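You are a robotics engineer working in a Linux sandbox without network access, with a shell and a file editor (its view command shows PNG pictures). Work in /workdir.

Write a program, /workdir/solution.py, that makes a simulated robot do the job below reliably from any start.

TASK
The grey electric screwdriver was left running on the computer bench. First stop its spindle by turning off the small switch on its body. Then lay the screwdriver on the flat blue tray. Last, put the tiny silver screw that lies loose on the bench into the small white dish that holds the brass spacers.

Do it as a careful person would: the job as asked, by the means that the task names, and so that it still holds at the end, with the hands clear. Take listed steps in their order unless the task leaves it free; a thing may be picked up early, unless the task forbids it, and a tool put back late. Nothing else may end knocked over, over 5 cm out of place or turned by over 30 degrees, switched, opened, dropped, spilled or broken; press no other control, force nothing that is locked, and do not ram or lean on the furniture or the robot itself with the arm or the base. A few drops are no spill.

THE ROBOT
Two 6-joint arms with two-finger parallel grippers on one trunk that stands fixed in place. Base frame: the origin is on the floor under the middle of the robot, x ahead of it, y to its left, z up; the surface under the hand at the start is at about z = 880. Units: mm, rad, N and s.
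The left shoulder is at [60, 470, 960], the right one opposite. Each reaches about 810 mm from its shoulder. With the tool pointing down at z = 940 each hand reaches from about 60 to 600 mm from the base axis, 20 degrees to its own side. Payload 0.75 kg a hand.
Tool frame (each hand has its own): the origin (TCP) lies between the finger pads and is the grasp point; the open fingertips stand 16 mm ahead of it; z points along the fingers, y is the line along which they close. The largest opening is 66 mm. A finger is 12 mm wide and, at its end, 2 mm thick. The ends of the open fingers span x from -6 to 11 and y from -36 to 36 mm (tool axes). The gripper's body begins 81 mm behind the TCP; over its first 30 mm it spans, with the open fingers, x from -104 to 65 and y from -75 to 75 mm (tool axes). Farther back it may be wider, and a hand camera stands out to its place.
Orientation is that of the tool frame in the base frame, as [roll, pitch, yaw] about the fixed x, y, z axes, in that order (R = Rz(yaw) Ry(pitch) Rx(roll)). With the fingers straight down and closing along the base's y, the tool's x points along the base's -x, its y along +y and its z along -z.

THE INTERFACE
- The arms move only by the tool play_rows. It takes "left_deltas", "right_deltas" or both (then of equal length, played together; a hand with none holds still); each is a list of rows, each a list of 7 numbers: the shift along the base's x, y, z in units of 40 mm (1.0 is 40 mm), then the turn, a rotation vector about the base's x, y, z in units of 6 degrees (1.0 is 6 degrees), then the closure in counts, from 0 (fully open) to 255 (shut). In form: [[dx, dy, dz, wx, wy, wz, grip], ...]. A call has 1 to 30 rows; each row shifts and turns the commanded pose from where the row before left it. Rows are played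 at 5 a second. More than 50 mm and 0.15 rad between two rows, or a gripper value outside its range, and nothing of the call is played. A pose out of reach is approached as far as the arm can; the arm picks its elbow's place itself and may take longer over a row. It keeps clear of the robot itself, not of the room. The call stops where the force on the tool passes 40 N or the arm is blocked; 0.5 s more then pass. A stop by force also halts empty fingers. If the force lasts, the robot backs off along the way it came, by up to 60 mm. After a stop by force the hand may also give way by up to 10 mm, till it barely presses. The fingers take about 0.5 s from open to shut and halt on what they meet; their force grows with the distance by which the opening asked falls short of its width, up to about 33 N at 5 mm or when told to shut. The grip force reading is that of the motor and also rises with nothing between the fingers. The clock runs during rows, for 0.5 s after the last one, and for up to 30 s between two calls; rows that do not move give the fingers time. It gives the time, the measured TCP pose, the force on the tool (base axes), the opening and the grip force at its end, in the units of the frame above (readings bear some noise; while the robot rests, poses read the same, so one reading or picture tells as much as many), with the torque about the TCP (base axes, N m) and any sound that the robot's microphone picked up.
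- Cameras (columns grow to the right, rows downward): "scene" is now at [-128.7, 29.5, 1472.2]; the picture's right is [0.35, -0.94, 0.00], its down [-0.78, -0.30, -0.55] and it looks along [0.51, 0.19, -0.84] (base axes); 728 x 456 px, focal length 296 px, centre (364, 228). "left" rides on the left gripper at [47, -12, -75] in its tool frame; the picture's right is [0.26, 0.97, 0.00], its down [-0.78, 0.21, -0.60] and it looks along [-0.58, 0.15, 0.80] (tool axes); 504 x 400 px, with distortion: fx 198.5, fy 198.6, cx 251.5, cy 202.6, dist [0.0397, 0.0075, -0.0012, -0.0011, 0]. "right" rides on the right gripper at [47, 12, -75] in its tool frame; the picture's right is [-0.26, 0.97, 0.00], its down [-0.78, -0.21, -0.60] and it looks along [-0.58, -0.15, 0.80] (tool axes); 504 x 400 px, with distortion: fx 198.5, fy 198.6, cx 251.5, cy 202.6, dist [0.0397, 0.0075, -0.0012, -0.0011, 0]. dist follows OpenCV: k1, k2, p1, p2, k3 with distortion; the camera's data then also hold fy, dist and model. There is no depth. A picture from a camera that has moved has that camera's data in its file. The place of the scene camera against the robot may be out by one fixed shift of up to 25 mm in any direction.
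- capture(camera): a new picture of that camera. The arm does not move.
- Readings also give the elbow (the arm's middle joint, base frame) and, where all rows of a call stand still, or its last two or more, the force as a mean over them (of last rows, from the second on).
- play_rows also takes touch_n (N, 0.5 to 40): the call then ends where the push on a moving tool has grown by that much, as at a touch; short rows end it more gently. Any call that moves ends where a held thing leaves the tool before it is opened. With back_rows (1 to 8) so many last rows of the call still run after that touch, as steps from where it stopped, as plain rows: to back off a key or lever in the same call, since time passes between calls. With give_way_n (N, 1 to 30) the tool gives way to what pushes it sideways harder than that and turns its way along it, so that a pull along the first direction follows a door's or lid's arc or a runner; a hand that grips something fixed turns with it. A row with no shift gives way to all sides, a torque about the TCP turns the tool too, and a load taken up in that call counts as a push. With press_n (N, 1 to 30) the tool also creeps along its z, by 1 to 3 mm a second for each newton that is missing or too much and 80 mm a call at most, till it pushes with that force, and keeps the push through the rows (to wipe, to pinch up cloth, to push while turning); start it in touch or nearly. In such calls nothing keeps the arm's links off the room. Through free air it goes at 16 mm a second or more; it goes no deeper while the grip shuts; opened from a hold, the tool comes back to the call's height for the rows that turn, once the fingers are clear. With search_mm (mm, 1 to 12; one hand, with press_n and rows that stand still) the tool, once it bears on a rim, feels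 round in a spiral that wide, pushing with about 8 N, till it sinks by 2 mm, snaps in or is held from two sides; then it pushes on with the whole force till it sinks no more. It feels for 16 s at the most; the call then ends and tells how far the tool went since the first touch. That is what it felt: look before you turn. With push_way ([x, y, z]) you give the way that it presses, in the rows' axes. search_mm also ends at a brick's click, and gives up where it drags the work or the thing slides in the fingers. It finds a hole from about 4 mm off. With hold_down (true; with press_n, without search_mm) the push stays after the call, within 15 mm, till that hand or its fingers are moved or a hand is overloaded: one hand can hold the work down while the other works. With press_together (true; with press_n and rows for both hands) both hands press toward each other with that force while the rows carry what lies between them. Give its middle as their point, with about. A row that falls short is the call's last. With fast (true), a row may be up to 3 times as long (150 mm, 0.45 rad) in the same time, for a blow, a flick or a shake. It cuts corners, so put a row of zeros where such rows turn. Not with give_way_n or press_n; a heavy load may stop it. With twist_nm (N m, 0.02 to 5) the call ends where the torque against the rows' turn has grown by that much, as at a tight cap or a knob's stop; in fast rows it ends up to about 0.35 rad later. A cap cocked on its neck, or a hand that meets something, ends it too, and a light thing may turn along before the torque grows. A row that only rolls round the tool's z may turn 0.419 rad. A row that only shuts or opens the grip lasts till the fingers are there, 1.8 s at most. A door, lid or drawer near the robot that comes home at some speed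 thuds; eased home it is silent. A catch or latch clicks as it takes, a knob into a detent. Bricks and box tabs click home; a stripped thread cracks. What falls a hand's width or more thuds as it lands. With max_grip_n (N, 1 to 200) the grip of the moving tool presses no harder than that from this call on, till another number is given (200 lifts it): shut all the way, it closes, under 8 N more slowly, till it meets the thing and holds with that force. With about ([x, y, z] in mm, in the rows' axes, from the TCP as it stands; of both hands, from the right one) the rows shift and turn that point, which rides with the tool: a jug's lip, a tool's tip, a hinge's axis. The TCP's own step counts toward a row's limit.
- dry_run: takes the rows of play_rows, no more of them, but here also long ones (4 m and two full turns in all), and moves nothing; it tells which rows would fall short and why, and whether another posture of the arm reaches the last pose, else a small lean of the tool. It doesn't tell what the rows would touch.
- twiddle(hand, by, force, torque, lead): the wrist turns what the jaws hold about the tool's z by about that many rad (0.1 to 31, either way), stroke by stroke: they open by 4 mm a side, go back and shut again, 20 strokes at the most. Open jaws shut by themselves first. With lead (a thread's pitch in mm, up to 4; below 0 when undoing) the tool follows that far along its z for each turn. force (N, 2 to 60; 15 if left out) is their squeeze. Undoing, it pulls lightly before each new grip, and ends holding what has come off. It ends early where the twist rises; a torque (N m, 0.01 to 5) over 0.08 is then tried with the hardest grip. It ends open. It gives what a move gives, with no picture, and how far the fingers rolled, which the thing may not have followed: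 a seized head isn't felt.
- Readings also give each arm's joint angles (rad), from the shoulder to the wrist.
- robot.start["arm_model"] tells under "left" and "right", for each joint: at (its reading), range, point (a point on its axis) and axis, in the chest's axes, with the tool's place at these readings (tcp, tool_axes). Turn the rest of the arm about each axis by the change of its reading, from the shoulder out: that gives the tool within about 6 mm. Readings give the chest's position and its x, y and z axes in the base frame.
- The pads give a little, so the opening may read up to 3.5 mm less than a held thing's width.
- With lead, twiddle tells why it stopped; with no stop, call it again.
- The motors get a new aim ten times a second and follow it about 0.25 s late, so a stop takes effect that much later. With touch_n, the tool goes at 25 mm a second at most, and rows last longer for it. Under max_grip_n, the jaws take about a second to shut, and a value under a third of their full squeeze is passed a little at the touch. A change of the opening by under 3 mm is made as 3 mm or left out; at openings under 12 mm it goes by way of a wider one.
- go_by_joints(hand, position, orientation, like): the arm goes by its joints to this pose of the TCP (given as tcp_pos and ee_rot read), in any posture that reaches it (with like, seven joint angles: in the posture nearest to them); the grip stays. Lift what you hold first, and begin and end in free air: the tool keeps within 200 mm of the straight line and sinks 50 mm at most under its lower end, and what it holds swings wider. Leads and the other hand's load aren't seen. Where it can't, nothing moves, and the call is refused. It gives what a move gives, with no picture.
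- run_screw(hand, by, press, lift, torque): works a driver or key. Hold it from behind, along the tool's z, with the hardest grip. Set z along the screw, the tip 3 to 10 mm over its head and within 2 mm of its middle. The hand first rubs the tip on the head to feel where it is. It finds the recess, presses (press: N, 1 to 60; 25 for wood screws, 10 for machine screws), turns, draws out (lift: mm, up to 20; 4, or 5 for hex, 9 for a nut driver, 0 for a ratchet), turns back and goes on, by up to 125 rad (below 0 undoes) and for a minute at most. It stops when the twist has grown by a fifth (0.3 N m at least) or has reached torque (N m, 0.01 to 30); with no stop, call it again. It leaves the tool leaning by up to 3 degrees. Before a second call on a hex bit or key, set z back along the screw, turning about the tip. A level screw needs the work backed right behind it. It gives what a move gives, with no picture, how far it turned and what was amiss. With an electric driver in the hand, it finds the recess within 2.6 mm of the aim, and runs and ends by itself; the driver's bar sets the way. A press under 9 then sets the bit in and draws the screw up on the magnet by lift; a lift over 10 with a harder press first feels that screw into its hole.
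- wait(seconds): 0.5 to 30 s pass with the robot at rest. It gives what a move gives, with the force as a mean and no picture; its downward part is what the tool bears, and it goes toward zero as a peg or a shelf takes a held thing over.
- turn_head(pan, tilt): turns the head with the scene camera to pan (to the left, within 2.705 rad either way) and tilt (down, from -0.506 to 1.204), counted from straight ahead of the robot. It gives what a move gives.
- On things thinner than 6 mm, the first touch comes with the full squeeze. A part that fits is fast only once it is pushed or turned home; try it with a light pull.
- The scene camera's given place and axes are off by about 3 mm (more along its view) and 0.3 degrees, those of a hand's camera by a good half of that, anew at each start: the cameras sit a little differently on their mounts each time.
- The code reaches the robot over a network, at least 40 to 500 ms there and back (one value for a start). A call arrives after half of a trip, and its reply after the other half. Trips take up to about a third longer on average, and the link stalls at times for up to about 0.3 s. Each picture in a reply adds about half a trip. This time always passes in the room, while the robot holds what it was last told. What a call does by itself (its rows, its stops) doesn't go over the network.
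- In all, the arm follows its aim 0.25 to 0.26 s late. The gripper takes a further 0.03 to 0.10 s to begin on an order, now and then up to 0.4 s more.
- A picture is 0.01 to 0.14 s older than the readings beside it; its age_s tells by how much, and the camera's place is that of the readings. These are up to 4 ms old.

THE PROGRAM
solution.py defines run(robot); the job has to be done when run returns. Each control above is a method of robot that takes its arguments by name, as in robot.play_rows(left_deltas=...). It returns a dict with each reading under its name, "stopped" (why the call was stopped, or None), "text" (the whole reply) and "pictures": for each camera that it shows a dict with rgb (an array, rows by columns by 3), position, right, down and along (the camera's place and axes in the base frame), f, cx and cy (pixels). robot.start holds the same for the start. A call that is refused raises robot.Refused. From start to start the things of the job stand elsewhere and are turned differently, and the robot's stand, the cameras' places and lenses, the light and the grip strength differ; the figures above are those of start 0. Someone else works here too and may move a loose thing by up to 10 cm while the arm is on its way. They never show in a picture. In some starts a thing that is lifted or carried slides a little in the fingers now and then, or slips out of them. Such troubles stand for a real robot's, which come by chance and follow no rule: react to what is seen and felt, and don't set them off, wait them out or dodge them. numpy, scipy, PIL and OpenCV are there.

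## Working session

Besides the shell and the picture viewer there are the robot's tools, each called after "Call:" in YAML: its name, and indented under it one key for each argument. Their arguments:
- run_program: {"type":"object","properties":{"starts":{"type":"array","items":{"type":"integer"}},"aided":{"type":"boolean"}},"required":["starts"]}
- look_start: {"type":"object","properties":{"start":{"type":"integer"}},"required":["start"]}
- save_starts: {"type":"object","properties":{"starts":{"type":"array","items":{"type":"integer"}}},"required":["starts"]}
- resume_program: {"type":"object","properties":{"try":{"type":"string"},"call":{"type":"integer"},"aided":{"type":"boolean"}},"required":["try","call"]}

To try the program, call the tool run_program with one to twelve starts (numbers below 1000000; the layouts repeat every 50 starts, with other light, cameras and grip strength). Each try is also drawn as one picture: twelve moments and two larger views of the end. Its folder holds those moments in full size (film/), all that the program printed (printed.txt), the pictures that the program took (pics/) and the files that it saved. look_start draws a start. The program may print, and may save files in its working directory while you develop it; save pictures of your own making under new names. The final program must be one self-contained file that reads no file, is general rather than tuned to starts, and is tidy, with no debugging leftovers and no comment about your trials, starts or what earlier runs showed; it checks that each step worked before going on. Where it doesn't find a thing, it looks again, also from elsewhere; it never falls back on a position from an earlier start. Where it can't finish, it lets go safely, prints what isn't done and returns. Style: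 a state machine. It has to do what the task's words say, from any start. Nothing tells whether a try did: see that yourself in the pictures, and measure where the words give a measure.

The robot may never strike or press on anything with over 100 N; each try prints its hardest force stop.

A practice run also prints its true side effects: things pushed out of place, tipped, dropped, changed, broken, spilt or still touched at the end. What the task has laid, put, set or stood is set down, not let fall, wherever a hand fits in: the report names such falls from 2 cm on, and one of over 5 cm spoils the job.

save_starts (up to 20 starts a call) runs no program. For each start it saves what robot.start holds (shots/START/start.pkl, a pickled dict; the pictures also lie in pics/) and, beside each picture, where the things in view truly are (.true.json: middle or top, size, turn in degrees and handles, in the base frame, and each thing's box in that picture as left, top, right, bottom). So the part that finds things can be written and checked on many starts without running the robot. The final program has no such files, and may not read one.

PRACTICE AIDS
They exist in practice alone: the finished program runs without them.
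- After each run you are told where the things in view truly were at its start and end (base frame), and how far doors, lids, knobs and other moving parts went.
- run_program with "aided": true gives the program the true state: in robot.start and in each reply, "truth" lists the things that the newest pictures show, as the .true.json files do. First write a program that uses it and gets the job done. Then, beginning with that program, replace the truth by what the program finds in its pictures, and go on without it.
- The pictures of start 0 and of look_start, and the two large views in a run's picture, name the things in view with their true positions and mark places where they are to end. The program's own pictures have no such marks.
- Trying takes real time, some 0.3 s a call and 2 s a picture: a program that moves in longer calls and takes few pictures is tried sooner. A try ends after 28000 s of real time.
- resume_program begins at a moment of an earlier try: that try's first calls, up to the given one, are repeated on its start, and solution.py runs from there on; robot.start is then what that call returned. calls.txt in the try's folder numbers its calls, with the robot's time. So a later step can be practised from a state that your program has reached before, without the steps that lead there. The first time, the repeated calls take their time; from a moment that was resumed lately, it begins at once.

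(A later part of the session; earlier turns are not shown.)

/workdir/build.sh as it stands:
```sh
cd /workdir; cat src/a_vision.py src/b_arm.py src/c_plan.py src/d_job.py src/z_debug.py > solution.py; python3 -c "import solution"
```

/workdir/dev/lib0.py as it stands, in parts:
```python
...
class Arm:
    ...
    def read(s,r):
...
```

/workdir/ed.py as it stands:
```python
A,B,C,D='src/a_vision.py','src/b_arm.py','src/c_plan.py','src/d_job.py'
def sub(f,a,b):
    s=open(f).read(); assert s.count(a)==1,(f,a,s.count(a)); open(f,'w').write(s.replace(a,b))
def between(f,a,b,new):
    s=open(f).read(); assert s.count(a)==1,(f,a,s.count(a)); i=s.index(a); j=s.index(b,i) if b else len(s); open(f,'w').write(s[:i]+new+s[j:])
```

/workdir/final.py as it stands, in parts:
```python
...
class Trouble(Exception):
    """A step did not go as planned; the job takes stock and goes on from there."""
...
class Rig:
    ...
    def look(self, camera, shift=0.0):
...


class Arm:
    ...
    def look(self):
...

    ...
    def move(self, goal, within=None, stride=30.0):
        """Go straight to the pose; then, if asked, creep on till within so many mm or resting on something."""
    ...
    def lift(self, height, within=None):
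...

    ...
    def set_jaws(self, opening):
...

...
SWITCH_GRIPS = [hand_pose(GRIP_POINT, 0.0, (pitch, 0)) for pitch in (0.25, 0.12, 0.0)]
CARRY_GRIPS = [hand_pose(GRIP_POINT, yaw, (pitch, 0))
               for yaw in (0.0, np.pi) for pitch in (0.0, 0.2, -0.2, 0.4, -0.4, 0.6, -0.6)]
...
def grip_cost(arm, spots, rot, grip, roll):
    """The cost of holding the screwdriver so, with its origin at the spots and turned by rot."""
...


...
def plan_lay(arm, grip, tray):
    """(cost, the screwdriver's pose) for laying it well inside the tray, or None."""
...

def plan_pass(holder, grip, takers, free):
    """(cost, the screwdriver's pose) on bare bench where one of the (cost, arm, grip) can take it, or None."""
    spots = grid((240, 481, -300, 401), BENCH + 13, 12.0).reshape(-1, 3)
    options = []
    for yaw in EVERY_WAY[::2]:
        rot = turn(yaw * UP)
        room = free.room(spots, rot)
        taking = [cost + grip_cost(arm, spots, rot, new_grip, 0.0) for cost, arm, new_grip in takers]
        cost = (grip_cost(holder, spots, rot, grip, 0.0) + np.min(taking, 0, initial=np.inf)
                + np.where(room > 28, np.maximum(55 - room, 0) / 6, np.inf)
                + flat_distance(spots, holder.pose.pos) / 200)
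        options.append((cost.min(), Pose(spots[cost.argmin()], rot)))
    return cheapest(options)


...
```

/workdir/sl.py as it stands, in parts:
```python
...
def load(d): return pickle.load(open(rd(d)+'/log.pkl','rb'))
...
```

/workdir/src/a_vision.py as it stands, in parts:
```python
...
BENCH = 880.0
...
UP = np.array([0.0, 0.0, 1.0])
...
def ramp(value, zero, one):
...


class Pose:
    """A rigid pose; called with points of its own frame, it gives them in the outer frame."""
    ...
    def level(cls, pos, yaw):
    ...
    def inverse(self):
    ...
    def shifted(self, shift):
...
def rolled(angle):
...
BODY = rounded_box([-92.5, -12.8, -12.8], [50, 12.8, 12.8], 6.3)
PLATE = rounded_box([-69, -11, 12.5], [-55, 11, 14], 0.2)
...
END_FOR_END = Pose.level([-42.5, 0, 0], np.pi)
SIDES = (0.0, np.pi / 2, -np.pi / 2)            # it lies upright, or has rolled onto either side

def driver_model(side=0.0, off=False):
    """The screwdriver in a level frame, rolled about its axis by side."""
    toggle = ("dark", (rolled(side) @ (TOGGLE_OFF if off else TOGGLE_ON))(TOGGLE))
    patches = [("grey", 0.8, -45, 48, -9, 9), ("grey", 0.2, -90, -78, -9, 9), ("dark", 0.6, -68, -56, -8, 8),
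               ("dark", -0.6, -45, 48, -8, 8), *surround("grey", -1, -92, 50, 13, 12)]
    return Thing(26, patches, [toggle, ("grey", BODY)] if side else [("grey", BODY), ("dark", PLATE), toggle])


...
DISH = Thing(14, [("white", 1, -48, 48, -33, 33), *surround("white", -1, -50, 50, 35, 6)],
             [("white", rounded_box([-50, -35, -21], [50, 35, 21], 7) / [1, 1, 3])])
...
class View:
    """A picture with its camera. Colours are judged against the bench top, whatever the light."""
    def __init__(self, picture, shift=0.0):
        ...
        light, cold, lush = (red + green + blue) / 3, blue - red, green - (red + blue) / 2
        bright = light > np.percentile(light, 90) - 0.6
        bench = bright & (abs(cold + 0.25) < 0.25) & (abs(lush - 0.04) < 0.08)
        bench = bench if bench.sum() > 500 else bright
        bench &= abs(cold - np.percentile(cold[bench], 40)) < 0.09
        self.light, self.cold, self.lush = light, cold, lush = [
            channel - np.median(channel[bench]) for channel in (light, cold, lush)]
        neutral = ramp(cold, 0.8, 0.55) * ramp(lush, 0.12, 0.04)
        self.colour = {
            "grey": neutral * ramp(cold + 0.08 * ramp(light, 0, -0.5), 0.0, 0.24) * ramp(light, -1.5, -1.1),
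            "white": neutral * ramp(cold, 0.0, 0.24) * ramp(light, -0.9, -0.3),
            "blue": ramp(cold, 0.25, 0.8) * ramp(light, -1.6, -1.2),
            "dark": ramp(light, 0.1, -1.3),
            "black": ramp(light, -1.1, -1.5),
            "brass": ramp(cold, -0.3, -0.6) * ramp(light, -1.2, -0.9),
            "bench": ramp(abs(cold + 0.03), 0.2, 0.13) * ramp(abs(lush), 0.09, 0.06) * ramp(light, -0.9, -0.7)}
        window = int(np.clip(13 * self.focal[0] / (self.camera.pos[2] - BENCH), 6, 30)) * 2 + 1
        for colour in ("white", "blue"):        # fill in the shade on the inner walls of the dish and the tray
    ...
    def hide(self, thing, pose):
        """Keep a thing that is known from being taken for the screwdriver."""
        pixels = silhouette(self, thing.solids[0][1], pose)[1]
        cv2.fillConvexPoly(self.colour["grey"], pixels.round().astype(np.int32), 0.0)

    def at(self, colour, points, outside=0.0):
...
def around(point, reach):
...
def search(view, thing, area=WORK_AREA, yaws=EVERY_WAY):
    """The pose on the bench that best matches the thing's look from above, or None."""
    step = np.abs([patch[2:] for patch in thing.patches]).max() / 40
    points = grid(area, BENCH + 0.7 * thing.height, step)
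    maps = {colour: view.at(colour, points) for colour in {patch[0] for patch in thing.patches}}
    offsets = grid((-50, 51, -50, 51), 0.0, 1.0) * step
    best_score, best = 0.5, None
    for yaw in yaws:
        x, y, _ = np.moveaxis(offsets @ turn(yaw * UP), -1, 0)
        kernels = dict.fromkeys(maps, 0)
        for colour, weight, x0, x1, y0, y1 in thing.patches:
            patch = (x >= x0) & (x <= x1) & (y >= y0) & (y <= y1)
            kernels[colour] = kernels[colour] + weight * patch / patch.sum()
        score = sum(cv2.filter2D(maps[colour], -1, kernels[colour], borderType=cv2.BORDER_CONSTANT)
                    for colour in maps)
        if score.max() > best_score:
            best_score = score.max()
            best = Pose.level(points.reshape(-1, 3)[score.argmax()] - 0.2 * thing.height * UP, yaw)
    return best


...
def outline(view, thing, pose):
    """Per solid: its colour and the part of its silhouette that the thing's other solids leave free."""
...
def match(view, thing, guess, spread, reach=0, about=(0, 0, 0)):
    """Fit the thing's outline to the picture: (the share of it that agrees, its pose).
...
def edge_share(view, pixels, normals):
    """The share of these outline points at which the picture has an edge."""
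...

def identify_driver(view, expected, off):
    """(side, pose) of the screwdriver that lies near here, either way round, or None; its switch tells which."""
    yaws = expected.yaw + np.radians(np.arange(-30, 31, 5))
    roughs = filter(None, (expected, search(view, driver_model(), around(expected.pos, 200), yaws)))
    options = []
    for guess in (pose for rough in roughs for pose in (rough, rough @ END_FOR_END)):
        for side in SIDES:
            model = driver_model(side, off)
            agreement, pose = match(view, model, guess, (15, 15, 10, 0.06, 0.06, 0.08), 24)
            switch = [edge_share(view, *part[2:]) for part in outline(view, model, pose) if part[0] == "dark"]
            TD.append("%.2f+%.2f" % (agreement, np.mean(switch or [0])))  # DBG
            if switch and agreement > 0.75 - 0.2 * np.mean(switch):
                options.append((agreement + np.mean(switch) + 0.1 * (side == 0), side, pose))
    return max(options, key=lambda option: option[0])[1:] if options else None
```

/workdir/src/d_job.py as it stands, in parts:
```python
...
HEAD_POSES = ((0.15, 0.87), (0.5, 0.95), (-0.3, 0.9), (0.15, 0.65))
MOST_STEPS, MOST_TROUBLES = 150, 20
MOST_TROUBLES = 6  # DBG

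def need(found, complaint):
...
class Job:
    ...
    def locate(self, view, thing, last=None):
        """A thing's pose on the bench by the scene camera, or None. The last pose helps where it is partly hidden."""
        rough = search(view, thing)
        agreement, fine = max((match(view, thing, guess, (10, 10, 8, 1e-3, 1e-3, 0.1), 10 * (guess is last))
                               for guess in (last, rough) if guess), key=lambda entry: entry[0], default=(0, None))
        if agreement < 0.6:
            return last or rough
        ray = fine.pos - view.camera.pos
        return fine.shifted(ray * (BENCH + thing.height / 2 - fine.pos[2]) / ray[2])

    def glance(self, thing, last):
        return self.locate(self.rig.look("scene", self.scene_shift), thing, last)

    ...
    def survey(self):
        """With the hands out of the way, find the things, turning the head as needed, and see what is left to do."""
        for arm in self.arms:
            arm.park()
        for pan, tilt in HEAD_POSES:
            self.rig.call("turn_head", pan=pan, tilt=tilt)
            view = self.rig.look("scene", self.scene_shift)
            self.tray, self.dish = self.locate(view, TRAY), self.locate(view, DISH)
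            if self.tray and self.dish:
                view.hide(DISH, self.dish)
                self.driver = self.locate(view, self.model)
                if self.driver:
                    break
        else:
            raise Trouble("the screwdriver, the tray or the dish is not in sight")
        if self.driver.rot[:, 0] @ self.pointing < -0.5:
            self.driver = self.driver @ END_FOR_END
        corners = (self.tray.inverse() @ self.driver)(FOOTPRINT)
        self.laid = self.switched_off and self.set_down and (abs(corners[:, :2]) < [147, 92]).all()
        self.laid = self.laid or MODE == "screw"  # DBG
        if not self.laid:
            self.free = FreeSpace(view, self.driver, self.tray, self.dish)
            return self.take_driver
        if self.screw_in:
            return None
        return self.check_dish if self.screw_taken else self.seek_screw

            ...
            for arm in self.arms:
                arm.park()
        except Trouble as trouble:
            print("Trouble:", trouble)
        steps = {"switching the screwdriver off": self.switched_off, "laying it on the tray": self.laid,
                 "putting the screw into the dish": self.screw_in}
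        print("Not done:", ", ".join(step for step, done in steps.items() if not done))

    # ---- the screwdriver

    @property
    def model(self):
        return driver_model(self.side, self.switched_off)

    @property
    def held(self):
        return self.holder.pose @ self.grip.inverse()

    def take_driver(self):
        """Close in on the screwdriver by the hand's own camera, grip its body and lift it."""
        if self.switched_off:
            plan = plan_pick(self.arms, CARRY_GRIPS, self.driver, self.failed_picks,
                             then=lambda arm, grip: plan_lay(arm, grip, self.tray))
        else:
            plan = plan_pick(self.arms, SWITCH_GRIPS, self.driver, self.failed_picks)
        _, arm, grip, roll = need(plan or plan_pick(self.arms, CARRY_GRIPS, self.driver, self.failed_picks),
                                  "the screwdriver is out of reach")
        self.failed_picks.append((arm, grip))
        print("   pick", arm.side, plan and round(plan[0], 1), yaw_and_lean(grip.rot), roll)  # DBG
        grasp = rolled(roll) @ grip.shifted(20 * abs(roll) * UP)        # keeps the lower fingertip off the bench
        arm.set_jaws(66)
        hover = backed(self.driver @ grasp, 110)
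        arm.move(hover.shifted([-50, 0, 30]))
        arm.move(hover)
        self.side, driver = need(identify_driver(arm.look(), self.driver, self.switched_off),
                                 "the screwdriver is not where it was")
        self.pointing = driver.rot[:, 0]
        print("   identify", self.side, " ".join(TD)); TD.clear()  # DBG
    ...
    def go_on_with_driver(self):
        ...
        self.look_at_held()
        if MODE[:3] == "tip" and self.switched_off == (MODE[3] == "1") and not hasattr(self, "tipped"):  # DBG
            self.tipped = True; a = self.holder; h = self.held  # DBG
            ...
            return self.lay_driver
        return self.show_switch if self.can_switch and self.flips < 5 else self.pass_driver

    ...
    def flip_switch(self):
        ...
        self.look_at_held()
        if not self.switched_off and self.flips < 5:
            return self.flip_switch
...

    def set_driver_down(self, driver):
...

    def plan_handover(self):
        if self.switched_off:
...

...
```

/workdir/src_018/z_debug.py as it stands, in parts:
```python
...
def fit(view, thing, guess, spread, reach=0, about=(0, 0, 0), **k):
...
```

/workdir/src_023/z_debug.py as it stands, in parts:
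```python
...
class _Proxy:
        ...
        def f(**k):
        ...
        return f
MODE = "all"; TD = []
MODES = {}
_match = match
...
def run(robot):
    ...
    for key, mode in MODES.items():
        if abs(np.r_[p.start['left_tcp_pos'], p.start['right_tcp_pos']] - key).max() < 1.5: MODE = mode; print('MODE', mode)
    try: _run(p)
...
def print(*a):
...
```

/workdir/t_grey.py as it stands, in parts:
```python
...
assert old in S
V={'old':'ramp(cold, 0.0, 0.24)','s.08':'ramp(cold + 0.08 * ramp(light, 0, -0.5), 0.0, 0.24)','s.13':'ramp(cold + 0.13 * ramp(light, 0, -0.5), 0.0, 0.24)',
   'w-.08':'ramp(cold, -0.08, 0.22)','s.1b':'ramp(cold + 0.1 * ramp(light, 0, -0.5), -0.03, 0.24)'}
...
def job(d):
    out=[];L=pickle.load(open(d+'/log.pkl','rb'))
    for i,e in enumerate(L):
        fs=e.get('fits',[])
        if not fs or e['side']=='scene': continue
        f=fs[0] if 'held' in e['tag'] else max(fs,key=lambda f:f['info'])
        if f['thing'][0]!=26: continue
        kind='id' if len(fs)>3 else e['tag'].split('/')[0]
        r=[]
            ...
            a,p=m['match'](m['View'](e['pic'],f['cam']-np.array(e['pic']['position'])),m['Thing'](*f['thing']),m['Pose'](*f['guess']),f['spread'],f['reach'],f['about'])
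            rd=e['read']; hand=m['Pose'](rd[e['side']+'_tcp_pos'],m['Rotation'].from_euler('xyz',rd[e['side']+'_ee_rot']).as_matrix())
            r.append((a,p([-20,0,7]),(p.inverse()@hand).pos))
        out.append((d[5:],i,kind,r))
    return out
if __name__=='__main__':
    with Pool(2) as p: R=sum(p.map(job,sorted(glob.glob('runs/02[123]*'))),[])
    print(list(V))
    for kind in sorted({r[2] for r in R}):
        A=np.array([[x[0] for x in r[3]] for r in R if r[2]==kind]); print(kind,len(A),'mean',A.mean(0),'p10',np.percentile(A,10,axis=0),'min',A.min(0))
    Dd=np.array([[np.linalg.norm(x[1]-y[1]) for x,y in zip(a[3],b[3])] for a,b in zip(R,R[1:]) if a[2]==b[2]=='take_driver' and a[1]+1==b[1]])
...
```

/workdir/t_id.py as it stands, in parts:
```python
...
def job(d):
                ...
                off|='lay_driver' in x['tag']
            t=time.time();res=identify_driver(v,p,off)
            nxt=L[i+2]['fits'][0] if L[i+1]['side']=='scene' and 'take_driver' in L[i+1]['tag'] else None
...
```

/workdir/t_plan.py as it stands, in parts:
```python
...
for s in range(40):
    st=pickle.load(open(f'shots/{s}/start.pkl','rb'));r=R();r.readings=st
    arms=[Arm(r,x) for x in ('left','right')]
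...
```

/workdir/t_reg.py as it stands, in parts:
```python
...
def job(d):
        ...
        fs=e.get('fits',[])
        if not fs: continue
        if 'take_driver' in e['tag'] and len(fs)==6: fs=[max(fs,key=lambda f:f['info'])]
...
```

View /workdir/v/a.png

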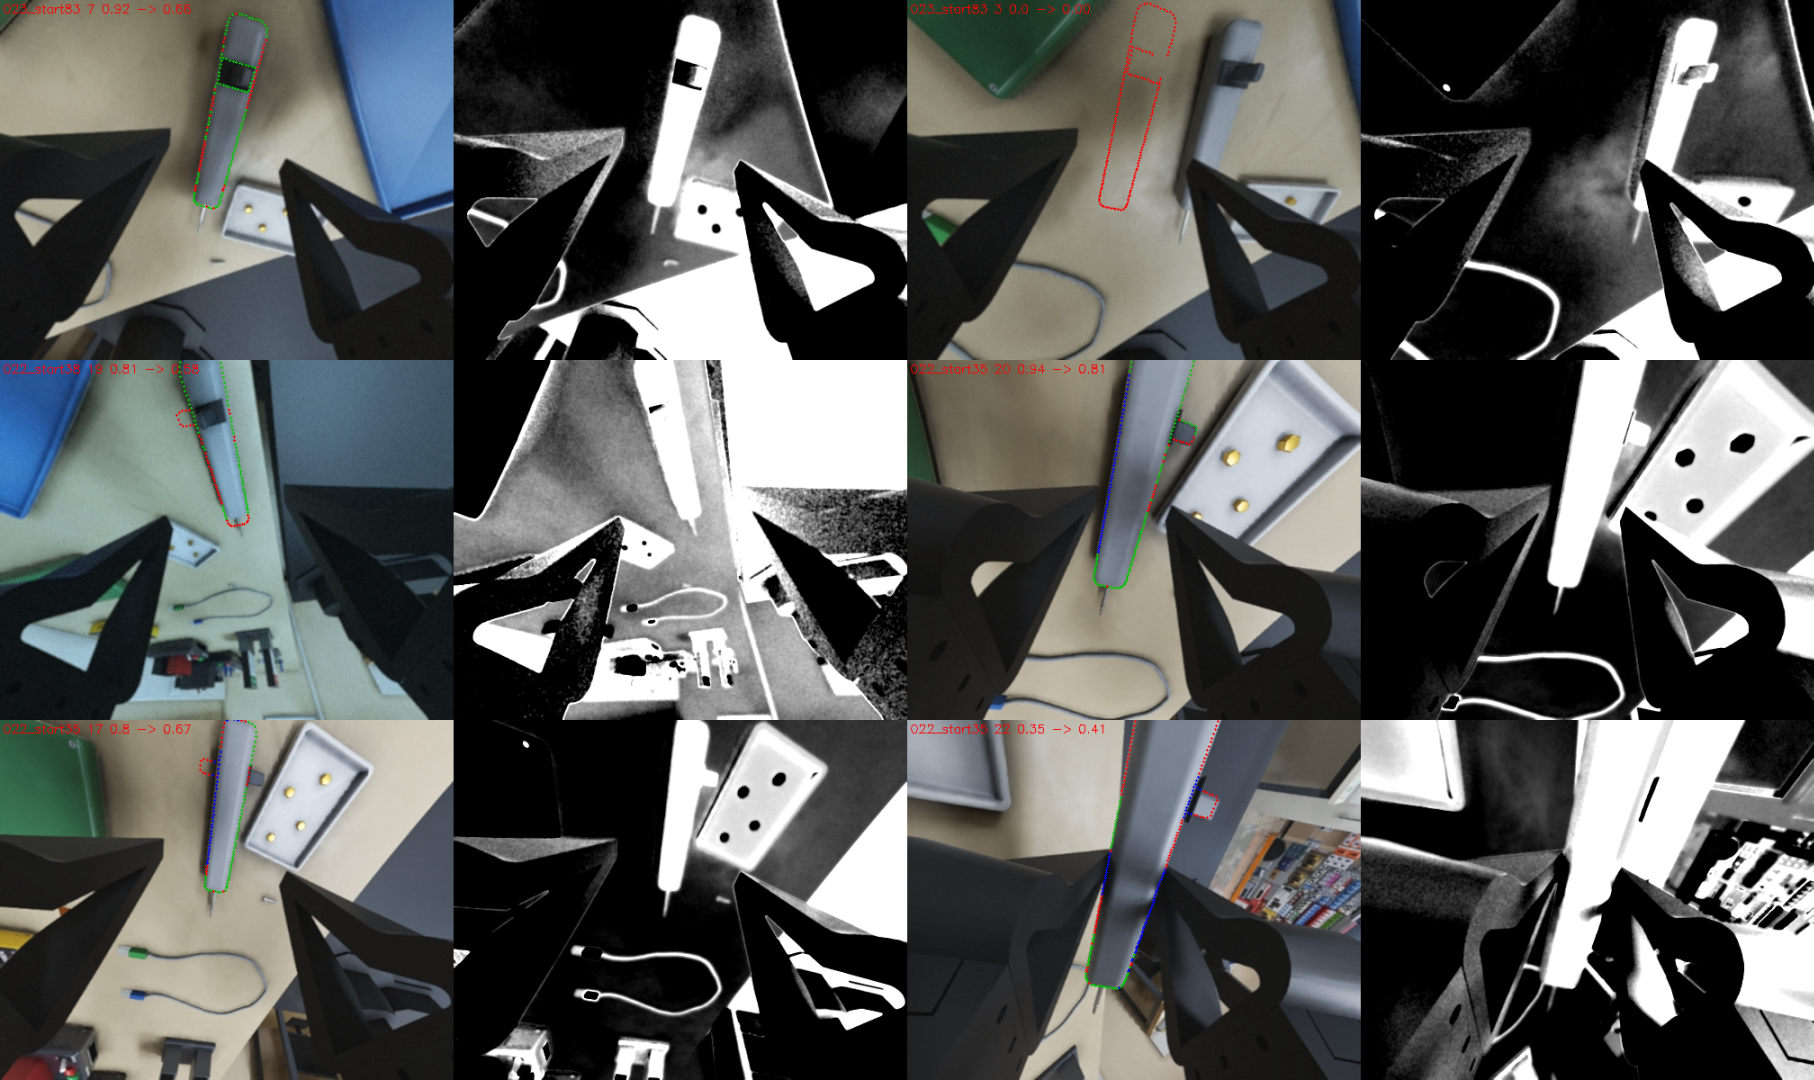

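```bash
cd /workdir && cp old_vision.py src/a_vision.py && python3 - <<'E'
s=open('t_grey.py').read()
i=s.index("V={'old'"); j=s.index('M={}')
sh="np.median(cold[(abs(light+0.6)<0.3)&(abs(lush)<0.08)&(abs(cold+0.08)<0.14)])"
s=s[:i]+f'''SH="{sh}"
V={{'old':'ramp(cold, 0.0, 0.24)','a.05':f'ramp(cold + np.clip(-{{SH}}-.05,0,.1) * ramp(light, 0, -0.5), 0.0, 0.24)','a.04x1.3':f'ramp(cold + np.clip(1.3*(-{{SH}}-.04),0,.13) * ramp(light, 0, -0.5), 0.0, 0.24)',
 'a.05 top.3':f'ramp(cold + np.clip(1.5*(-{{SH}}-.04),0,.14) * ramp(light, 0, -0.5), 0.0, 0.3)',
 'full top.34':f'ramp(cold + np.clip(-{{SH}},0,.14) * ramp(light, 0, -0.5), 0.0, 0.34)'}}
'''+s[j:]
s=s.replace("if not fs or e['side']=='scene': continue","if not fs: continue").replace("        if f['thing'][0]!=26: continue","        if e['side']=='scene': f=fs[-1]\n        if f['thing'][0]!=26: continue").replace("kind='id' if","kind='scene' if e['side']=='scene' else 'id' if")
s=s.replace("rd=e['read']; hand=m['Pose'](rd[e['side']+'_tcp_pos'],m['Rotation'].from_euler('xyz',rd[e['side']+'_ee_rot']).as_matrix())","pass").replace(",(p.inverse()@hand).pos","")
s=s.replace("for r in R if r[2]==kind])","for r in R if r[2]==kind and max(x[0] for x in r[3])>.45])")
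open('t_grey.py','w').write(s)
E
time python3 t_grey.py
```

```text
['old', 'a.05', 'a.04x1.3', 'a.05 top.3', 'full top.34']
flip_switch 96 mean [0.803 0.817 0.821 0.826 0.835] p10 [0.729 0.744 0.74  0.752 0.756] min [0.517 0.517 0.517 0.582 0.608]
id 72 mean [0.94  0.942 0.928 0.945 0.945] p10 [0.855 0.878 0.825 0.869 0.871] min [0.633 0.594 0.578 0.609 0.625]
look_at_held 187 mean [0.766 0.815 0.837 0.819 0.823] p10 [0.591 0.674 0.703 0.683 0.704] min [0.356 0.432 0.473 0.428 0.452]
scene 199 mean [0.863 0.884 0.898 0.883 0.881] p10 [0.768 0.792 0.795 0.795 0.795] min [0.608 0.608 0.627 0.6   0.617]
take_driver 128 mean [0.882 0.9   0.905 0.905 0.901] p10 [0.773 0.818 0.817 0.812 0.804] min [0.526 0.69  0.695 0.733 0.727]
60 vs 32 [1.979 1.878 1.96  1.904 2.   ] [2.824 2.809 2.863 2.785 3.029] [9.602 4.34  4.563 5.55  4.996]
real	1m50.521s
user	2m57.185s
sys	0m15.653s
```

```bash
cd /workdir && python3 - <<'E'
from ed import *
sub(A,'''        self.colour = {
            "grey": neutral * ramp(cold, 0.0, 0.24) * ramp(light, -1.5, -1.1),''','''        shaded = (abs(light + 0.6) < 0.3) & (abs(lush) < 0.08) & (abs(cold + 0.08) < 0.14)
        shade_warmth = np.clip(-np.median(np.r_[cold[shaded], 0]), 0, 0.14) * ramp(light, 0, -0.5)
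        self.colour = {
            "grey": neutral * ramp(cold + shade_warmth, 0.0, 0.34) * ramp(light, -1.5, -1.1),''')
E
cat > t_sc.py <<'E'
# scene search for the driver on all saved starts and all logged survey pictures, old against new
import sys,glob,pickle,json,numpy as np,cv2
from multiprocessing import Pool
cv2.setNumThreads(1)
def mod(p):
    G={}; exec(open(p).read().replace('TD.append','str').replace('    return best\n','    search.score=best_score\n    return best\n'),G); return G
MS=[mod('old_vision.py'),mod('src/a_vision.py')]
def one(pic):
    out=[]
    for M in MS:
        v=M['View'](pic); d=M['search'](v,M['DISH'])
        if d: v.hide(M['DISH'],M['match'](v,M['DISH'],d,(10,10,8,1e-3,1e-3,.1))[1])
        p=M['search'](v,M['driver_model']()); out.append((round(float(M['search'].score),2),p and p.pos[:2].round().tolist(),p and round(np.degrees(p.yaw))))
    return out
def job(d):
    if d.startswith('shots'): return [(d,0,one(pickle.load(open(d+'/start.pkl','rb'))['pictures']['scene']))]
    return [(d,i,one(e['pic'])) for i,e in enumerate(pickle.load(open(d+'/log.pkl','rb'))) if e['tag'].startswith('survey')]
if __name__=='__main__':
    with Pool(2) as p: R=sum(p.map(job,sorted(glob.glob('shots/*'))+sorted(glob.glob('runs/02[123]*'))),[])
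    S=np.array([[o[0] for o in r[2]] for r in R]); print(len(R),S.mean(0),np.percentile(S,5,axis=0),S.min(0))
    for r in R:
        a,b=r[2]
        if not a[1] or not b[1] or np.abs(np.subtract(a[1],b[1])).max()>8 or abs(a[2]-b[2])>6 or b[0]<.65: print(r)
E
time python3 t_sc.py
```

```text
177 [1.29881356 1.17378531] [1.056 0.92 ] [0.98 0.83]
('shots/17', 0, [(1.17, [471.0, 19.0], -75), (0.96, [559.0, 267.0], 175)])
('shots/24', 0, [(1.24, [468.0, 16.0], 95), (1.02, [576.0, 93.0], 180)])
('runs/021_start17', 0, [(1.16, [471.0, 22.0], -75), (0.9, [319.0, 509.0], 180)])
('runs/021_start17', 18, [(1.17, [288.0, 116.0], 60), (0.93, [322.0, 509.0], 180)])
('runs/022_start36', 21, [(1.0, [362.0, -67.0], 160), (0.97, [399.0, -70.0], -20)])
('runs/022_start36', 23, [(1.0, [362.0, -67.0], 160), (0.96, [399.0, -70.0], -20)])
('runs/022_start36', 32, [(0.99, [382.0, -104.0], 170), (0.98, [419.0, -109.0], -20)])
('runs/022_start36', 45, [(0.99, [382.0, -104.0], 170), (0.98, [419.0, -109.0], -20)])
('runs/023_start62', 30, [(0.99, [285.0, 104.0], 5), (0.86, [282.0, 99.0], 15)])
real	3m58.712s
user	7m4.854s
sys	0m3.214s
```

```bash
cd /workdir && python3 - <<'E'
from ed import *
sub(A,'''            "grey": neutral * ramp(cold + shade_warmth, 0.0, 0.34) * ramp(light, -1.5, -1.1),
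''','''            "grey": neutral * ramp(cold, 0.0, 0.24) * ramp(light, -1.5, -1.1),
            "casing": neutral * ramp(cold + shade_warmth, 0.0, 0.34) * ramp(light, -1.5, -1.1),
''')
sub(A,'''[toggle, ("grey", BODY)] if side else [("grey", BODY), ("dark", PLATE), toggle])''','''[toggle, ("casing", BODY)] if side else [("casing", BODY), ("dark", PLATE), toggle])''')
sub(A,'''        cv2.fillConvexPoly(self.colour["grey"], pixels.round().astype(np.int32), 0.0)
''','''        for colour in ("grey", "casing"):
            cv2.fillConvexPoly(self.colour[colour], pixels.round().astype(np.int32), 0.0)
''')
E
cat > t_sc2.py <<'E'
# margin of the scene search for the driver: best against best elsewhere; and the outline agreement of both
import sys,glob,pickle,json,numpy as np,cv2
from multiprocessing import Pool
cv2.setNumThreads(1)
exec(open('src/a_vision.py').read().replace('TD.append','str').replace('    return best\n','    search.score=best_score\n    return best\n'))
def one(pic):
    v=View(pic); d=search(v,DISH)
    if d: v.hide(DISH,match(v,DISH,d,(10,10,8,1e-3,1e-3,.1))[1])
    out=[];m=driver_model()
    for k in range(2):
        p=search(v,m)
        if not p: out.append((0.5,0,None)); continue
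        a,q=match(v,m,p,(10,10,8,1e-3,1e-3,.1))
        out.append((round(float(search.score),2),round(float(a),2),p.pos[:2].round().tolist())); v.hide(m,q)
    return out
def job(d):
    if d.startswith('shots'): return [(d,0,one(pickle.load(open(d+'/start.pkl','rb'))['pictures']['scene']))]
    return [(d,i,one(e['pic'])) for i,e in enumerate(pickle.load(open(d+'/log.pkl','rb'))) if e['tag'].startswith('survey')]
if __name__=='__main__':
    with Pool(2) as p: R=sum(p.map(job,sorted(glob.glob('shots/*'))+sorted(glob.glob('runs/02[123]*'))),[])
    pickle.dump(R,open('sc2.pkl','wb'))
    for r in sorted(R,key=lambda r:r[2][0][0]-r[2][1][0])[:16]: print(r)
    print('agreement true',np.percentile([r[2][0][1] for r in R],[0,5,50]),'false',np.percentile([r[2][1][1] for r in R],[50,95,100]))
E
time python3 t_sc2.py
```

```text
('runs/022_start36', 32, [(0.99, 0.63, [382.0, -104.0]), (0.88, 0.0, [129.0, -389.0])])
('runs/022_start36', 45, [(0.99, 0.61, [382.0, -104.0]), (0.88, 0.0, [129.0, -386.0])])
('runs/022_start36', 23, [(1.0, 0.6, [362.0, -67.0]), (0.88, 0.0, [129.0, -389.0])])
('runs/022_start36', 21, [(1.0, 0.61, [362.0, -67.0]), (0.87, 0.0, [129.0, -389.0])])
('runs/023_start62', 40, [(0.98, 0.37, [516.0, -249.0]), (0.82, 0.0, [137.0, -420.0])])
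('runs/023_start62', 55, [(0.98, 0.37, [516.0, -249.0]), (0.82, 0.0, [137.0, -420.0])])
('shots/17', 0, [(1.17, 0.88, [471.0, 19.0]), (1.0, 0.0, [559.0, 267.0])])
('runs/023_start62', 30, [(0.99, 0.22, [285.0, 104.0]), (0.82, 0.0, [137.0, -420.0])])
('shots/12', 0, [(1.22, 0.81, [479.0, 2.0]), (1.0, 0.0, [562.0, 178.0])])
('runs/022_start35', 43, [(1.03, 0.68, [342.0, -44.0]), (0.81, 0.0, [134.0, -377.0])])
('runs/022_start35', 30, [(1.04, 0.68, [342.0, -44.0]), (0.81, 0.0, [134.0, -377.0])])
('runs/022_start35', 16, [(1.06, 0.53, [365.0, 210.0]), (0.82, 0.0, [134.0, -377.0])])
('runs/022_start35', 13, [(1.06, 0.51, [365.0, 210.0]), (0.81, 0.0, [134.0, -377.0])])
('runs/022_start35', 10, [(1.07, 0.51, [365.0, 210.0]), (0.82, 0.0, [134.0, -377.0])])
('shots/16', 0, [(1.27, 0.84, [416.0, 158.0]), (1.01, 0.0, [553.0, -95.0])])
('shots/24', 0, [(1.24, 0.86, [468.0, 16.0]), (0.98, 0.0, [573.0, 93.0])])
agreement true [0.22  0.618 0.88 ] false [0.   0.34 0.49]
real	2m53.396s
user	5m0.513s
sys	0m2.381s
```

```bash
cd /workdir && python3 - <<'E'
from ed import *
between(A,'def identify_driver','', '''def identify_driver(view, expected, off, pointing):
    """(side, pose) of the screwdriver that lies near here, or None.

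    Its switch tells which way round it lies; where that is hidden, the way it last pointed does.
    """
    yaws = expected.yaw + np.radians(np.arange(-30, 31, 5))
    roughs = filter(None, (expected, search(view, driver_model(), around(expected.pos, 200), yaws)))
    options = []
    for guess in (pose for rough in roughs for pose in (rough, rough @ END_FOR_END)):
        for side in SIDES:
            model = driver_model(side, off)
            agreement, pose = match(view, model, guess, (15, 15, 10, 0.06, 0.06, 0.08), 24)
            switch = [edge_share(view, *part[2:]) for part in outline(view, model, pose) if part[0] == "dark"]
            evidence = np.mean(switch or [0]) + 0.25 * pose.rot[:, 0] @ pointing
            TD.append("%.2f+%.2f" % (agreement, np.mean(switch or [0])))  # DBG
            if agreement > 0.75 - 0.2 * min(evidence, 1):
                options.append((agreement + evidence + 0.1 * (side == 0), side, pose))
    return max(options, key=lambda option: option[0])[1:] if options else None
''')
sub(D,'identify_driver(arm.look(), self.driver, self.switched_off),','identify_driver(arm.look(), self.driver, self.switched_off, self.pointing),')
sub(D,'''    def glance(self''','''    def locate_driver(self, view):
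        """The screwdriver's pose, or None; a likeness with the wrong outline gives way to one with the right one."""
        first = self.locate(view, self.model)
        if first and not fit(view, self.model, first, ON_BENCH, least=0.2):
            view.hide(driver_model(), first)
            second = self.locate(view, self.model)
            if second and fit(view, self.model, second, ON_BENCH):
                return second
        return first

    def glance(self''')
sub(D,'''                self.driver = self.locate(view, self.model)
''','''                self.driver = self.locate_driver(view)
''')
sub(D,'''match(view, thing, guess, (10, 10, 8, 1e-3, 1e-3, 0.1), 10 * (guess is last))''','''match(view, thing, guess, ON_BENCH, 10 * (guess is last))''')
sub(D,'''MOST_STEPS, MOST_TROUBLES = 150, 20
''','''ON_BENCH = (10, 10, 8, 1e-3, 1e-3, 0.1)         # how far off a first guess at a thing that lies flat may be
MOST_STEPS, MOST_TROUBLES, MOST_FLIPS = 150, 20, 4
''')
sub(D,'self.can_switch and self.flips < 5 else','self.can_switch and self.flips < MOST_FLIPS else')
sub(D,'not self.switched_off and self.flips < 5:','not self.switched_off and self.flips < MOST_FLIPS:')
between(D,'    def plan_handover','    # ---- the screw\n','''    def plan_handover(self, roll=0.0):
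        if self.switched_off:
            takers = [(plan[0], arm, grip) for arm in self.arms for grip in CARRY_GRIPS
                      for plan in [plan_lay(arm, grip, self.tray)] if plan]
        else:
            takers = [(0, arm, grip) for arm in self.arms for grip in SWITCH_GRIPS]
        return plan_pass(self.holder, self.grip, roll, takers, self.free)

    def pass_driver(self):
        """Put the screwdriver down on bare bench where the next step can take it.

        Where the toggle was not to be had, it may be underneath: set down aslant, it then rolls onto its side.
        """
        roll = 0.6 if self.side and self.flips >= MOST_FLIPS and not self.switched_off else 0.0
        _, place = need(self.plan_handover(roll), "there is no room to change hands")
        print("   pass", round(_, 1), place.pos, round(np.degrees(place.yaw)), roll)  # DBG
        return self.set_driver_down(place.shifted((self.floor - BENCH + 20 * roll) * UP) @ rolled(roll))

''')
sub(C,'def plan_pass(holder, grip, takers, free):','def plan_pass(holder, grip, roll, takers, free):')
sub(C,'cost = (grip_cost(holder, spots, rot, grip, 0.0) + np.min(taking','cost = (grip_cost(holder, spots, rot, grip, roll) + np.min(taking')
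between(D,'        if MODE[:3] == "tip"','        if self.switched_off:\n            return self.lay_driver','''        if MODE[:3] == "tip" and self.switched_off == (MODE[3] == "1") and TIPS:  # DBG
            a = self.holder; h = self.held; r = TIPS.pop(0)  # DBG
            a.move(Pose.level([430, 215, self.floor + 75], h.yaw) @ rolled(r) @ self.grip, within=4); a.move(a.pose.shifted([0, 0, -12 if abs(r) > 1.1 else -25]), within=3); a.set_jaws(66); a.lift(60)  # DBG
            raise Trouble("tipped on purpose")  # DBG
''')
Z='src/z_debug.py'
sub(Z,'MODE = "all"; TD = []','MODE = "all"; TD = []; TIPS = []')
sub(Z,"MODE = mode; print('MODE', mode)","MODE = mode[0]; TIPS[:] = mode[1:]; print('MODE', mode)")
sub(Z,'MODES = {}',"MODES = {(282,353,1130,300,-470,1158):('tip0',1.0,1.0),(317,321,1130,300,-470,1158):('tip0',-1.0,-1.3)}")
sub(D,'MOST_TROUBLES = 6  # DBG','MOST_TROUBLES = 12  # DBG')
E
sed -i 's/identify_driver(v,p,off)/identify_driver(v,p,off,np.zeros(3) if i<2 else Pose(*L[i+2]["fits"][0]["guess"]).rot[:,0] if L[i+1]["side"]=="scene" and "take_driver" in L[i+1]["tag"] else np.zeros(3))/' t_id.py; time python3 t_id.py | cut -c1-250; sh build.sh
```

```text
022_start35 11 ('-1.6', array([378., 212., 895.]), 97) err None 0.70+0.22 0.75+0.23 0.81+0.97 0.61+0.22 0.72+0.00 0.74+0.07 0.60+0.10 0.63+0.00 0.63+0.00 0.52+0.00 0.57+0.00 0.56+0.09 0.4s
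022_start35 14 ('-1.6', array([378., 212., 895.]), 97) err None 0.68+0.20 0.75+0.17 0.76+0.96 0.64+0.14 0.72+0.00 0.73+0.08 0.58+0.04 0.62+0.00 0.61+0.00 0.51+0.00 0.55+0.00 0.54+0.07 0.3s
022_start36 22 ('-1.6', array([423., -70., 903.]), -15) err None 0.70+0.56 0.80+0.00 0.79+0.00 0.70+0.32 0.75+0.00 0.82+1.00 0.00+0.24 0.00+0.00 0.00+0.00 0.00+0.15 0.00+0.40 0.00+0.95 0.2s
022_start36 24 ('-1.6', array([417., -69., 893.]), -15) err None 0.79+0.55 0.88+0.03 0.87+0.00 0.73+0.53 0.77+0.00 0.81+0.90 0.79+0.55 0.88+0.03 0.87+0.00 0.83+0.23 0.87+0.00 0.90+0.90 0.4s
022_start38 19 ('0.0', array([241.,  61., 894.]), 85) err (6.1, 0) 0.90+0.99 0.88+0.07 0.86+0.00 0.76+0.13 0.88+0.00 0.88+0.08 0.91+0.99 0.87+0.08 0.85+0.00 0.77+0.13 0.87+0.00 0.87+0.08 0.4s
023_start62 1 ('0.0', array([502.,  14., 891.]), -87) err (14.0, -2) 0.96+0.93 0.81+0.00 0.83+0.24 0.72+0.13 0.82+0.00 0.81+0.01 0.96+0.93 0.81+0.00 0.83+0.24 0.72+0.13 0.82+0.00 0.81+0.01 0.4s
023_start62 31 None err None 0.14+0.38 0.46+0.77 0.38+0.37 0.14+0.13 0.17+1.00 0.36+0.00 0.43+0.25 0.70+0.05 0.69+0.12 0.55+0.17 0.57+0.00 0.57+0.04 0.3s
92
real	0m21.821s
user	0m34.024s
sys	0m1.038s
```

Call:
run_program:
  starts: [0,2,62,55]

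```text
start 0: the program ran to its end; ended at 273 s after 259 calls; force stops 0; side effects: none; picture: runs/024_start0/film.png
truly, at the start (base frame, mm): electric screwdriver middle [394.0, 202.0, 893.0], turned -91.0 degrees; repair tray middle [390.0, -27.0, 887.0], turned 8.0 degrees; hex screw middle [237.0, 354.0, 884.0], turned 92.0 degrees; parts dish middle [320.0, 200.0, 887.0], turned 80.0 degrees; brass board spacer middle [331.0, 229.0, 887.0], turned 156.0 degrees; patch cable middle [330.0, 480.0, 883.0]; brass board spacer middle [307.0, 213.0, 887.0], turned 133.0 degrees; laptop service hatch middle [390.0, -342.0, 912.0], turned to -0.0 degrees (shut 0.0, open 110.0); laptop base middle [398.0, -380.0, 895.0], turned -90.0 degrees; brass board spacer middle [332.0, 191.0, 887.0], turned 110.0 degrees; brass board spacer middle [309.0, 173.0, 887.0], turned 87.0 degrees; network plug middle [477.0, 420.0, 886.0], turned -90.0 degrees; cable lug middle [550.0, 370.0, 887.0], turned 90.0 degrees; network plug middle [477.0, 540.0, 886.0], turned -90.0 degrees; crimping press lever middle [621.0, 230.0, 1087.0], turned to -0.0 degrees (shut 0.0, open 50.0); audio lead middle [318.0, -764.0, 883.0]
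truly, at the end (base frame, mm): electric screwdriver middle [378.0, -11.0, 897.0], turned 22.0 degrees; repair tray middle [389.0, -26.0, 887.0], turned 8.0 degrees; hex screw middle [313.0, 190.0, 888.0], turned 43.0 degrees; parts dish middle [319.0, 201.0, 887.0], turned 80.0 degrees; laptop service hatch middle [390.0, -342.0, 912.0], turned to -0.0 degrees (shut 0.0, open 110.0); patch cable middle [330.0, 480.0, 883.0]; laptop base middle [398.0, -380.0, 895.0], turned -90.0 degrees; network plug middle [477.0, 420.0, 886.0], turned -90.0 degrees; brass board spacer middle [331.0, 230.0, 887.0], turned 156.0 degrees; brass board spacer middle [306.0, 213.0, 887.0], turned 133.0 degrees; network plug middle [477.0, 540.0, 886.0], turned -90.0 degrees; brass board spacer middle [331.0, 192.0, 887.0], turned 110.0 degrees; brass board spacer middle [308.0, 173.0, 887.0], turned 87.0 degrees; cable lug middle [550.0, 370.0, 887.0], turned 90.0 degrees; crimping press lever middle [621.0, 230.0, 1087.0], turned to -0.0 degrees (shut 0.0, open 50.0); hard disk middle [300.0, 780.0, 965.0], turned -90.0 degrees
truly, parts that move: laptop service hatch turns from 0 (shut) to 110 (open) degrees: -0 at the start, -0 to -0 on the way, -0 at the end; crimping press lever turns from 0 (shut) to 50 (open) degrees: -0 at the start, -0 to -0 on the way, -0 at the end; cable tester power switch turns from -28 (shut) to 28 (open) degrees: -28 at the start, -28 to -28 on the way, -28 at the end; electric screwdriver switch turns from -28 (shut) to 28 (open) degrees: 28 at the start, -28 to 28 on the way, -28 at the end
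MODE ('tip0', 1.0, 1.0)
Trouble: tipped on purpose
Trouble: tipped on purpose
Trouble: the screwdriver has moved
Trouble: the tray is not under the hand
Done: the screwdriver is off and on the tray, the screw is in the dish.
calls 259 pics 48 clock 272.9

start 2: the program ran to its end; ended at 296 s after 279 calls; force stops 0; side effects: none; picture: runs/024_start2/film.png
truly, at the start (base frame, mm): electric screwdriver switch middle [432.0, 101.0, 912.0], turned to 28.0 degrees (shut -28.0, open 28.0); electric screwdriver middle [439.0, 163.0, 893.0], turned 86.0 degrees; repair tray middle [314.0, -121.0, 887.0], turned 7.0 degrees; hex screw middle [279.0, 326.0, 884.0], turned -70.0 degrees; parts dish middle [287.0, 96.0, 887.0], turned -39.0 degrees; patch cable middle [330.0, 430.0, 883.0]; laptop service hatch middle [390.0, -392.0, 912.0], turned to -0.0 degrees (shut 0.0, open 110.0); laptop base middle [398.0, -430.0, 895.0], turned -90.0 degrees; network plug middle [477.0, 370.0, 886.0], turned -90.0 degrees; brass board spacer middle [305.0, 101.0, 887.0], turned 14.0 degrees; cable lug middle [550.0, 320.0, 887.0], turned 90.0 degrees; network plug middle [477.0, 490.0, 886.0], turned -90.0 degrees; crimping press lever middle [621.0, 180.0, 1087.0], turned to -0.0 degrees (shut 0.0, open 50.0); brass board spacer middle [307.0, 71.0, 887.0], turned 37.0 degrees; cable tester power switch middle [634.0, 387.0, 923.0], turned to -28.0 degrees (shut -28.0, open 28.0); crimping press middle [618.0, 180.0, 945.0], turned -90.0 degrees
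truly, at the end (base frame, mm): electric screwdriver switch middle [344.0, -59.0, 894.0], turned to -28.0 degrees (shut -28.0, open 28.0); electric screwdriver middle [284.0, -85.0, 897.0], turned -174.0 degrees; repair tray middle [314.0, -121.0, 887.0], turned 7.0 degrees; hex screw middle [288.0, 111.0, 888.0], turned -145.0 degrees; parts dish middle [290.0, 97.0, 887.0], turned -40.0 degrees; patch cable middle [330.0, 430.0, 883.0]; laptop service hatch middle [390.0, -392.0, 912.0], turned to -0.0 degrees (shut 0.0, open 110.0); laptop base middle [398.0, -430.0, 895.0], turned -90.0 degrees; network plug middle [477.0, 370.0, 886.0], turned -90.0 degrees; network plug middle [477.0, 490.0, 886.0], turned -90.0 degrees; hard disk middle [300.0, 730.0, 965.0], turned -90.0 degrees; hard disk middle [375.0, 730.0, 965.0], turned -90.0 degrees; cable lug middle [550.0, 320.0, 887.0], turned 90.0 degrees; brass board spacer middle [271.0, 120.0, 887.0], turned -33.0 degrees; disk rack middle [338.0, 730.0, 911.0], turned -90.0 degrees; crimping press lever middle [621.0, 180.0, 1087.0], turned to -0.0 degrees (shut 0.0, open 50.0)
truly, parts that move: electric screwdriver switch turns from -28 (shut) to 28 (open) degrees: 28 at the start, -28 to 28 on the way, -28 at the end; laptop service hatch turns from 0 (shut) to 110 (open) degrees: -0 at the start, -0 to -0 on the way, -0 at the end; crimping press lever turns from 0 (shut) to 50 (open) degrees: -0 at the start, -0 to -0 on the way, -0 at the end; cable tester power switch turns from -28 (shut) to 28 (open) degrees: -28 at the start, -28 to -28 on the way, -28 at the end
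MODE ('tip0', -1.0, -1.3)
Trouble: the screwdriver has moved
Trouble: tipped on purpose
Trouble: tipped on purpose
Done: the screwdriver is off and on the tray, the screw is in the dish.
calls 279 pics 44 clock 295.4

start 62: the program ran to its end; ended at 250 s after 243 calls; force stops 0; side effects: none; picture: runs/024_start62/film.png
truly, at the start (base frame, mm): electric screwdriver switch middle [503.0, 78.0, 912.0], turned to 28.0 degrees (shut -28.0, open 28.0); electric screwdriver middle [501.0, 16.0, 893.0], turned -88.0 degrees; repair tray middle [488.0, -250.0, 887.0], turned 153.0 degrees; hex screw middle [355.0, 128.0, 884.0], turned -77.0 degrees; parts dish middle [285.0, -38.0, 887.0], turned -175.0 degrees; brass board spacer middle [276.0, -54.0, 887.0], turned -122.0 degrees; brass board spacer middle [254.0, -35.0, 887.0], turned -99.0 degrees; brass board spacer middle [314.0, -42.0, 887.0], turned -168.0 degrees; brass board spacer middle [290.0, -25.0, 887.0], turned -145.0 degrees; patch cable middle [380.0, 280.0, 883.0]; network plug middle [527.0, 220.0, 886.0], turned -90.0 degrees; cable lug middle [600.0, 170.0, 887.0], turned 90.0 degrees; crimping press lever middle [671.0, 30.0, 1087.0], turned to -0.0 degrees (shut 0.0, open 50.0); network plug middle [527.0, 340.0, 886.0], turned -90.0 degrees
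truly, at the end (base frame, mm): electric screwdriver switch middle [441.0, -213.0, 916.0], turned to -28.0 degrees (shut -28.0, open 28.0); electric screwdriver middle [490.0, -252.0, 897.0], turned -42.0 degrees; repair tray middle [488.0, -250.0, 887.0], turned 153.0 degrees; hex screw middle [298.0, -44.0, 888.0], turned -157.0 degrees; parts dish middle [287.0, -38.0, 887.0], turned -175.0 degrees; hard disk middle [350.0, 580.0, 965.0], turned -90.0 degrees; hard disk middle [425.0, 580.0, 965.0], turned -90.0 degrees; laptop service hatch middle [440.0, -542.0, 912.0], turned to -0.0 degrees (shut 0.0, open 110.0); disk rack middle [388.0, 580.0, 911.0], turned -90.0 degrees; patch cable middle [380.0, 280.0, 883.0]; laptop base middle [448.0, -580.0, 895.0], turned -90.0 degrees; network plug middle [527.0, 340.0, 886.0], turned -90.0 degrees; network plug middle [527.0, 220.0, 886.0], turned -90.0 degrees
truly, parts that move: electric screwdriver switch turns from -28 (shut) to 28 (open) degrees: 28 at the start, -28 to 28 on the way, -28 at the end; crimping press lever turns from 0 (shut) to 50 (open) degrees: -0 at the start, -0 to -0 on the way, -0 at the end; laptop service hatch turns from 0 (shut) to 110 (open) degrees: -0 at the start, -0 to -0 on the way, -0 at the end; disk copier power switch turns from -28 (shut) to 28 (open) degrees: -28 at the start, -28 to -28 on the way, -28 at the end; disk copier erase key slides from 0 (shut) to 3 (open) mm: -0 at the start, -0 to -0 on the way, -0 at the end; cable tester power switch turns from -28 (shut) to 28 (open) degrees: -28 at the start, -28 to -28 on the way, -28 at the end; air duster switch turns from -28 (shut) to 28 (open) degrees: -28 at the start, -28 to -28 on the way, -28 at the end; disk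 copier clone key slides from 0 (shut) to 3 (open) mm: -0 at the start, -0 to -0 on the way, -0 at the end
Trouble: the screwdriver has moved
Done: the screwdriver is off and on the tray, the screw is in the dish.
calls 243 pics 42 clock 250.2

start 55: the program ran to its end; ended at 223 s after 230 calls; force stops 0; side effects: none; picture: runs/024_start55/film.png
truly, at the start (base frame, mm): electric screwdriver switch middle [370.0, 126.0, 912.0], turned to 28.0 degrees (shut -28.0, open 28.0); electric screwdriver middle [383.0, 187.0, 893.0], turned 81.0 degrees; repair tray middle [400.0, -91.0, 887.0], turned -35.0 degrees; hex screw middle [323.0, 221.0, 884.0], turned -170.0 degrees; parts dish middle [263.0, 237.0, 887.0], turned -87.0 degrees; brass board spacer middle [268.0, 266.0, 887.0], turned -80.0 degrees; patch cable middle [330.0, 430.0, 883.0]; brass board spacer middle [250.0, 243.0, 887.0], turned -57.0 degrees; brass board spacer middle [279.0, 228.0, 887.0], turned -34.0 degrees; laptop service hatch middle [390.0, -392.0, 912.0], turned to -0.0 degrees (shut 0.0, open 110.0); brass board spacer middle [258.0, 206.0, 887.0], turned -11.0 degrees; laptop base middle [398.0, -430.0, 895.0], turned -90.0 degrees; network plug middle [477.0, 370.0, 886.0], turned -90.0 degrees; network plug middle [477.0, 490.0, 886.0], turned -90.0 degrees; cable lug middle [550.0, 320.0, 887.0], turned 90.0 degrees; crimping press lever middle [621.0, 180.0, 1087.0], turned to -0.0 degrees (shut 0.0, open 50.0)
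truly, at the end (base frame, mm): electric screwdriver middle [400.0, -87.0, 897.0], turned -20.0 degrees; repair tray middle [400.0, -91.0, 887.0], turned -35.0 degrees; hex screw middle [270.0, 251.0, 888.0], turned -128.0 degrees; parts dish middle [260.0, 237.0, 887.0], turned -86.0 degrees; patch cable middle [330.0, 430.0, 883.0]; laptop service hatch middle [390.0, -392.0, 912.0], turned to -0.0 degrees (shut 0.0, open 110.0); laptop base middle [398.0, -430.0, 895.0], turned -90.0 degrees; brass board spacer middle [265.0, 267.0, 887.0], turned -79.0 degrees; brass board spacer middle [247.0, 243.0, 887.0], turned -56.0 degrees; brass board spacer middle [277.0, 228.0, 887.0], turned -33.0 degrees; network plug middle [477.0, 370.0, 886.0], turned -90.0 degrees; network plug middle [477.0, 490.0, 886.0], turned -90.0 degrees; brass board spacer middle [256.0, 206.0, 887.0], turned -10.0 degrees; hard disk middle [300.0, 730.0, 965.0], turned -90.0 degrees; hard disk middle [375.0, 730.0, 965.0], turned -90.0 degrees; cable lug middle [550.0, 320.0, 887.0], turned 90.0 degrees
truly, parts that move: electric screwdriver switch turns from -28 (shut) to 28 (open) degrees: 28 at the start, -28 to 28 on the way, -28 at the end; laptop service hatch turns from 0 (shut) to 110 (open) degrees: -0 at the start, -0 to -0 on the way, -0 at the end; crimping press lever turns from 0 (shut) to 50 (open) degrees: -0 at the start, -0 to -0 on the way, -0 at the end; air duster switch turns from -28 (shut) to 28 (open) degrees: -28 at the start, -28 to -28 on the way, -28 at the end; cable tester power switch turns from -28 (shut) to 28 (open) degrees: -28 at the start, -28 to -28 on the way, -28 at the end
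Trouble: the screwdriver has moved
Done: the screwdriver is off and on the tray, the screw is in the dish.
calls 230 pics 39 clock 223.0
```

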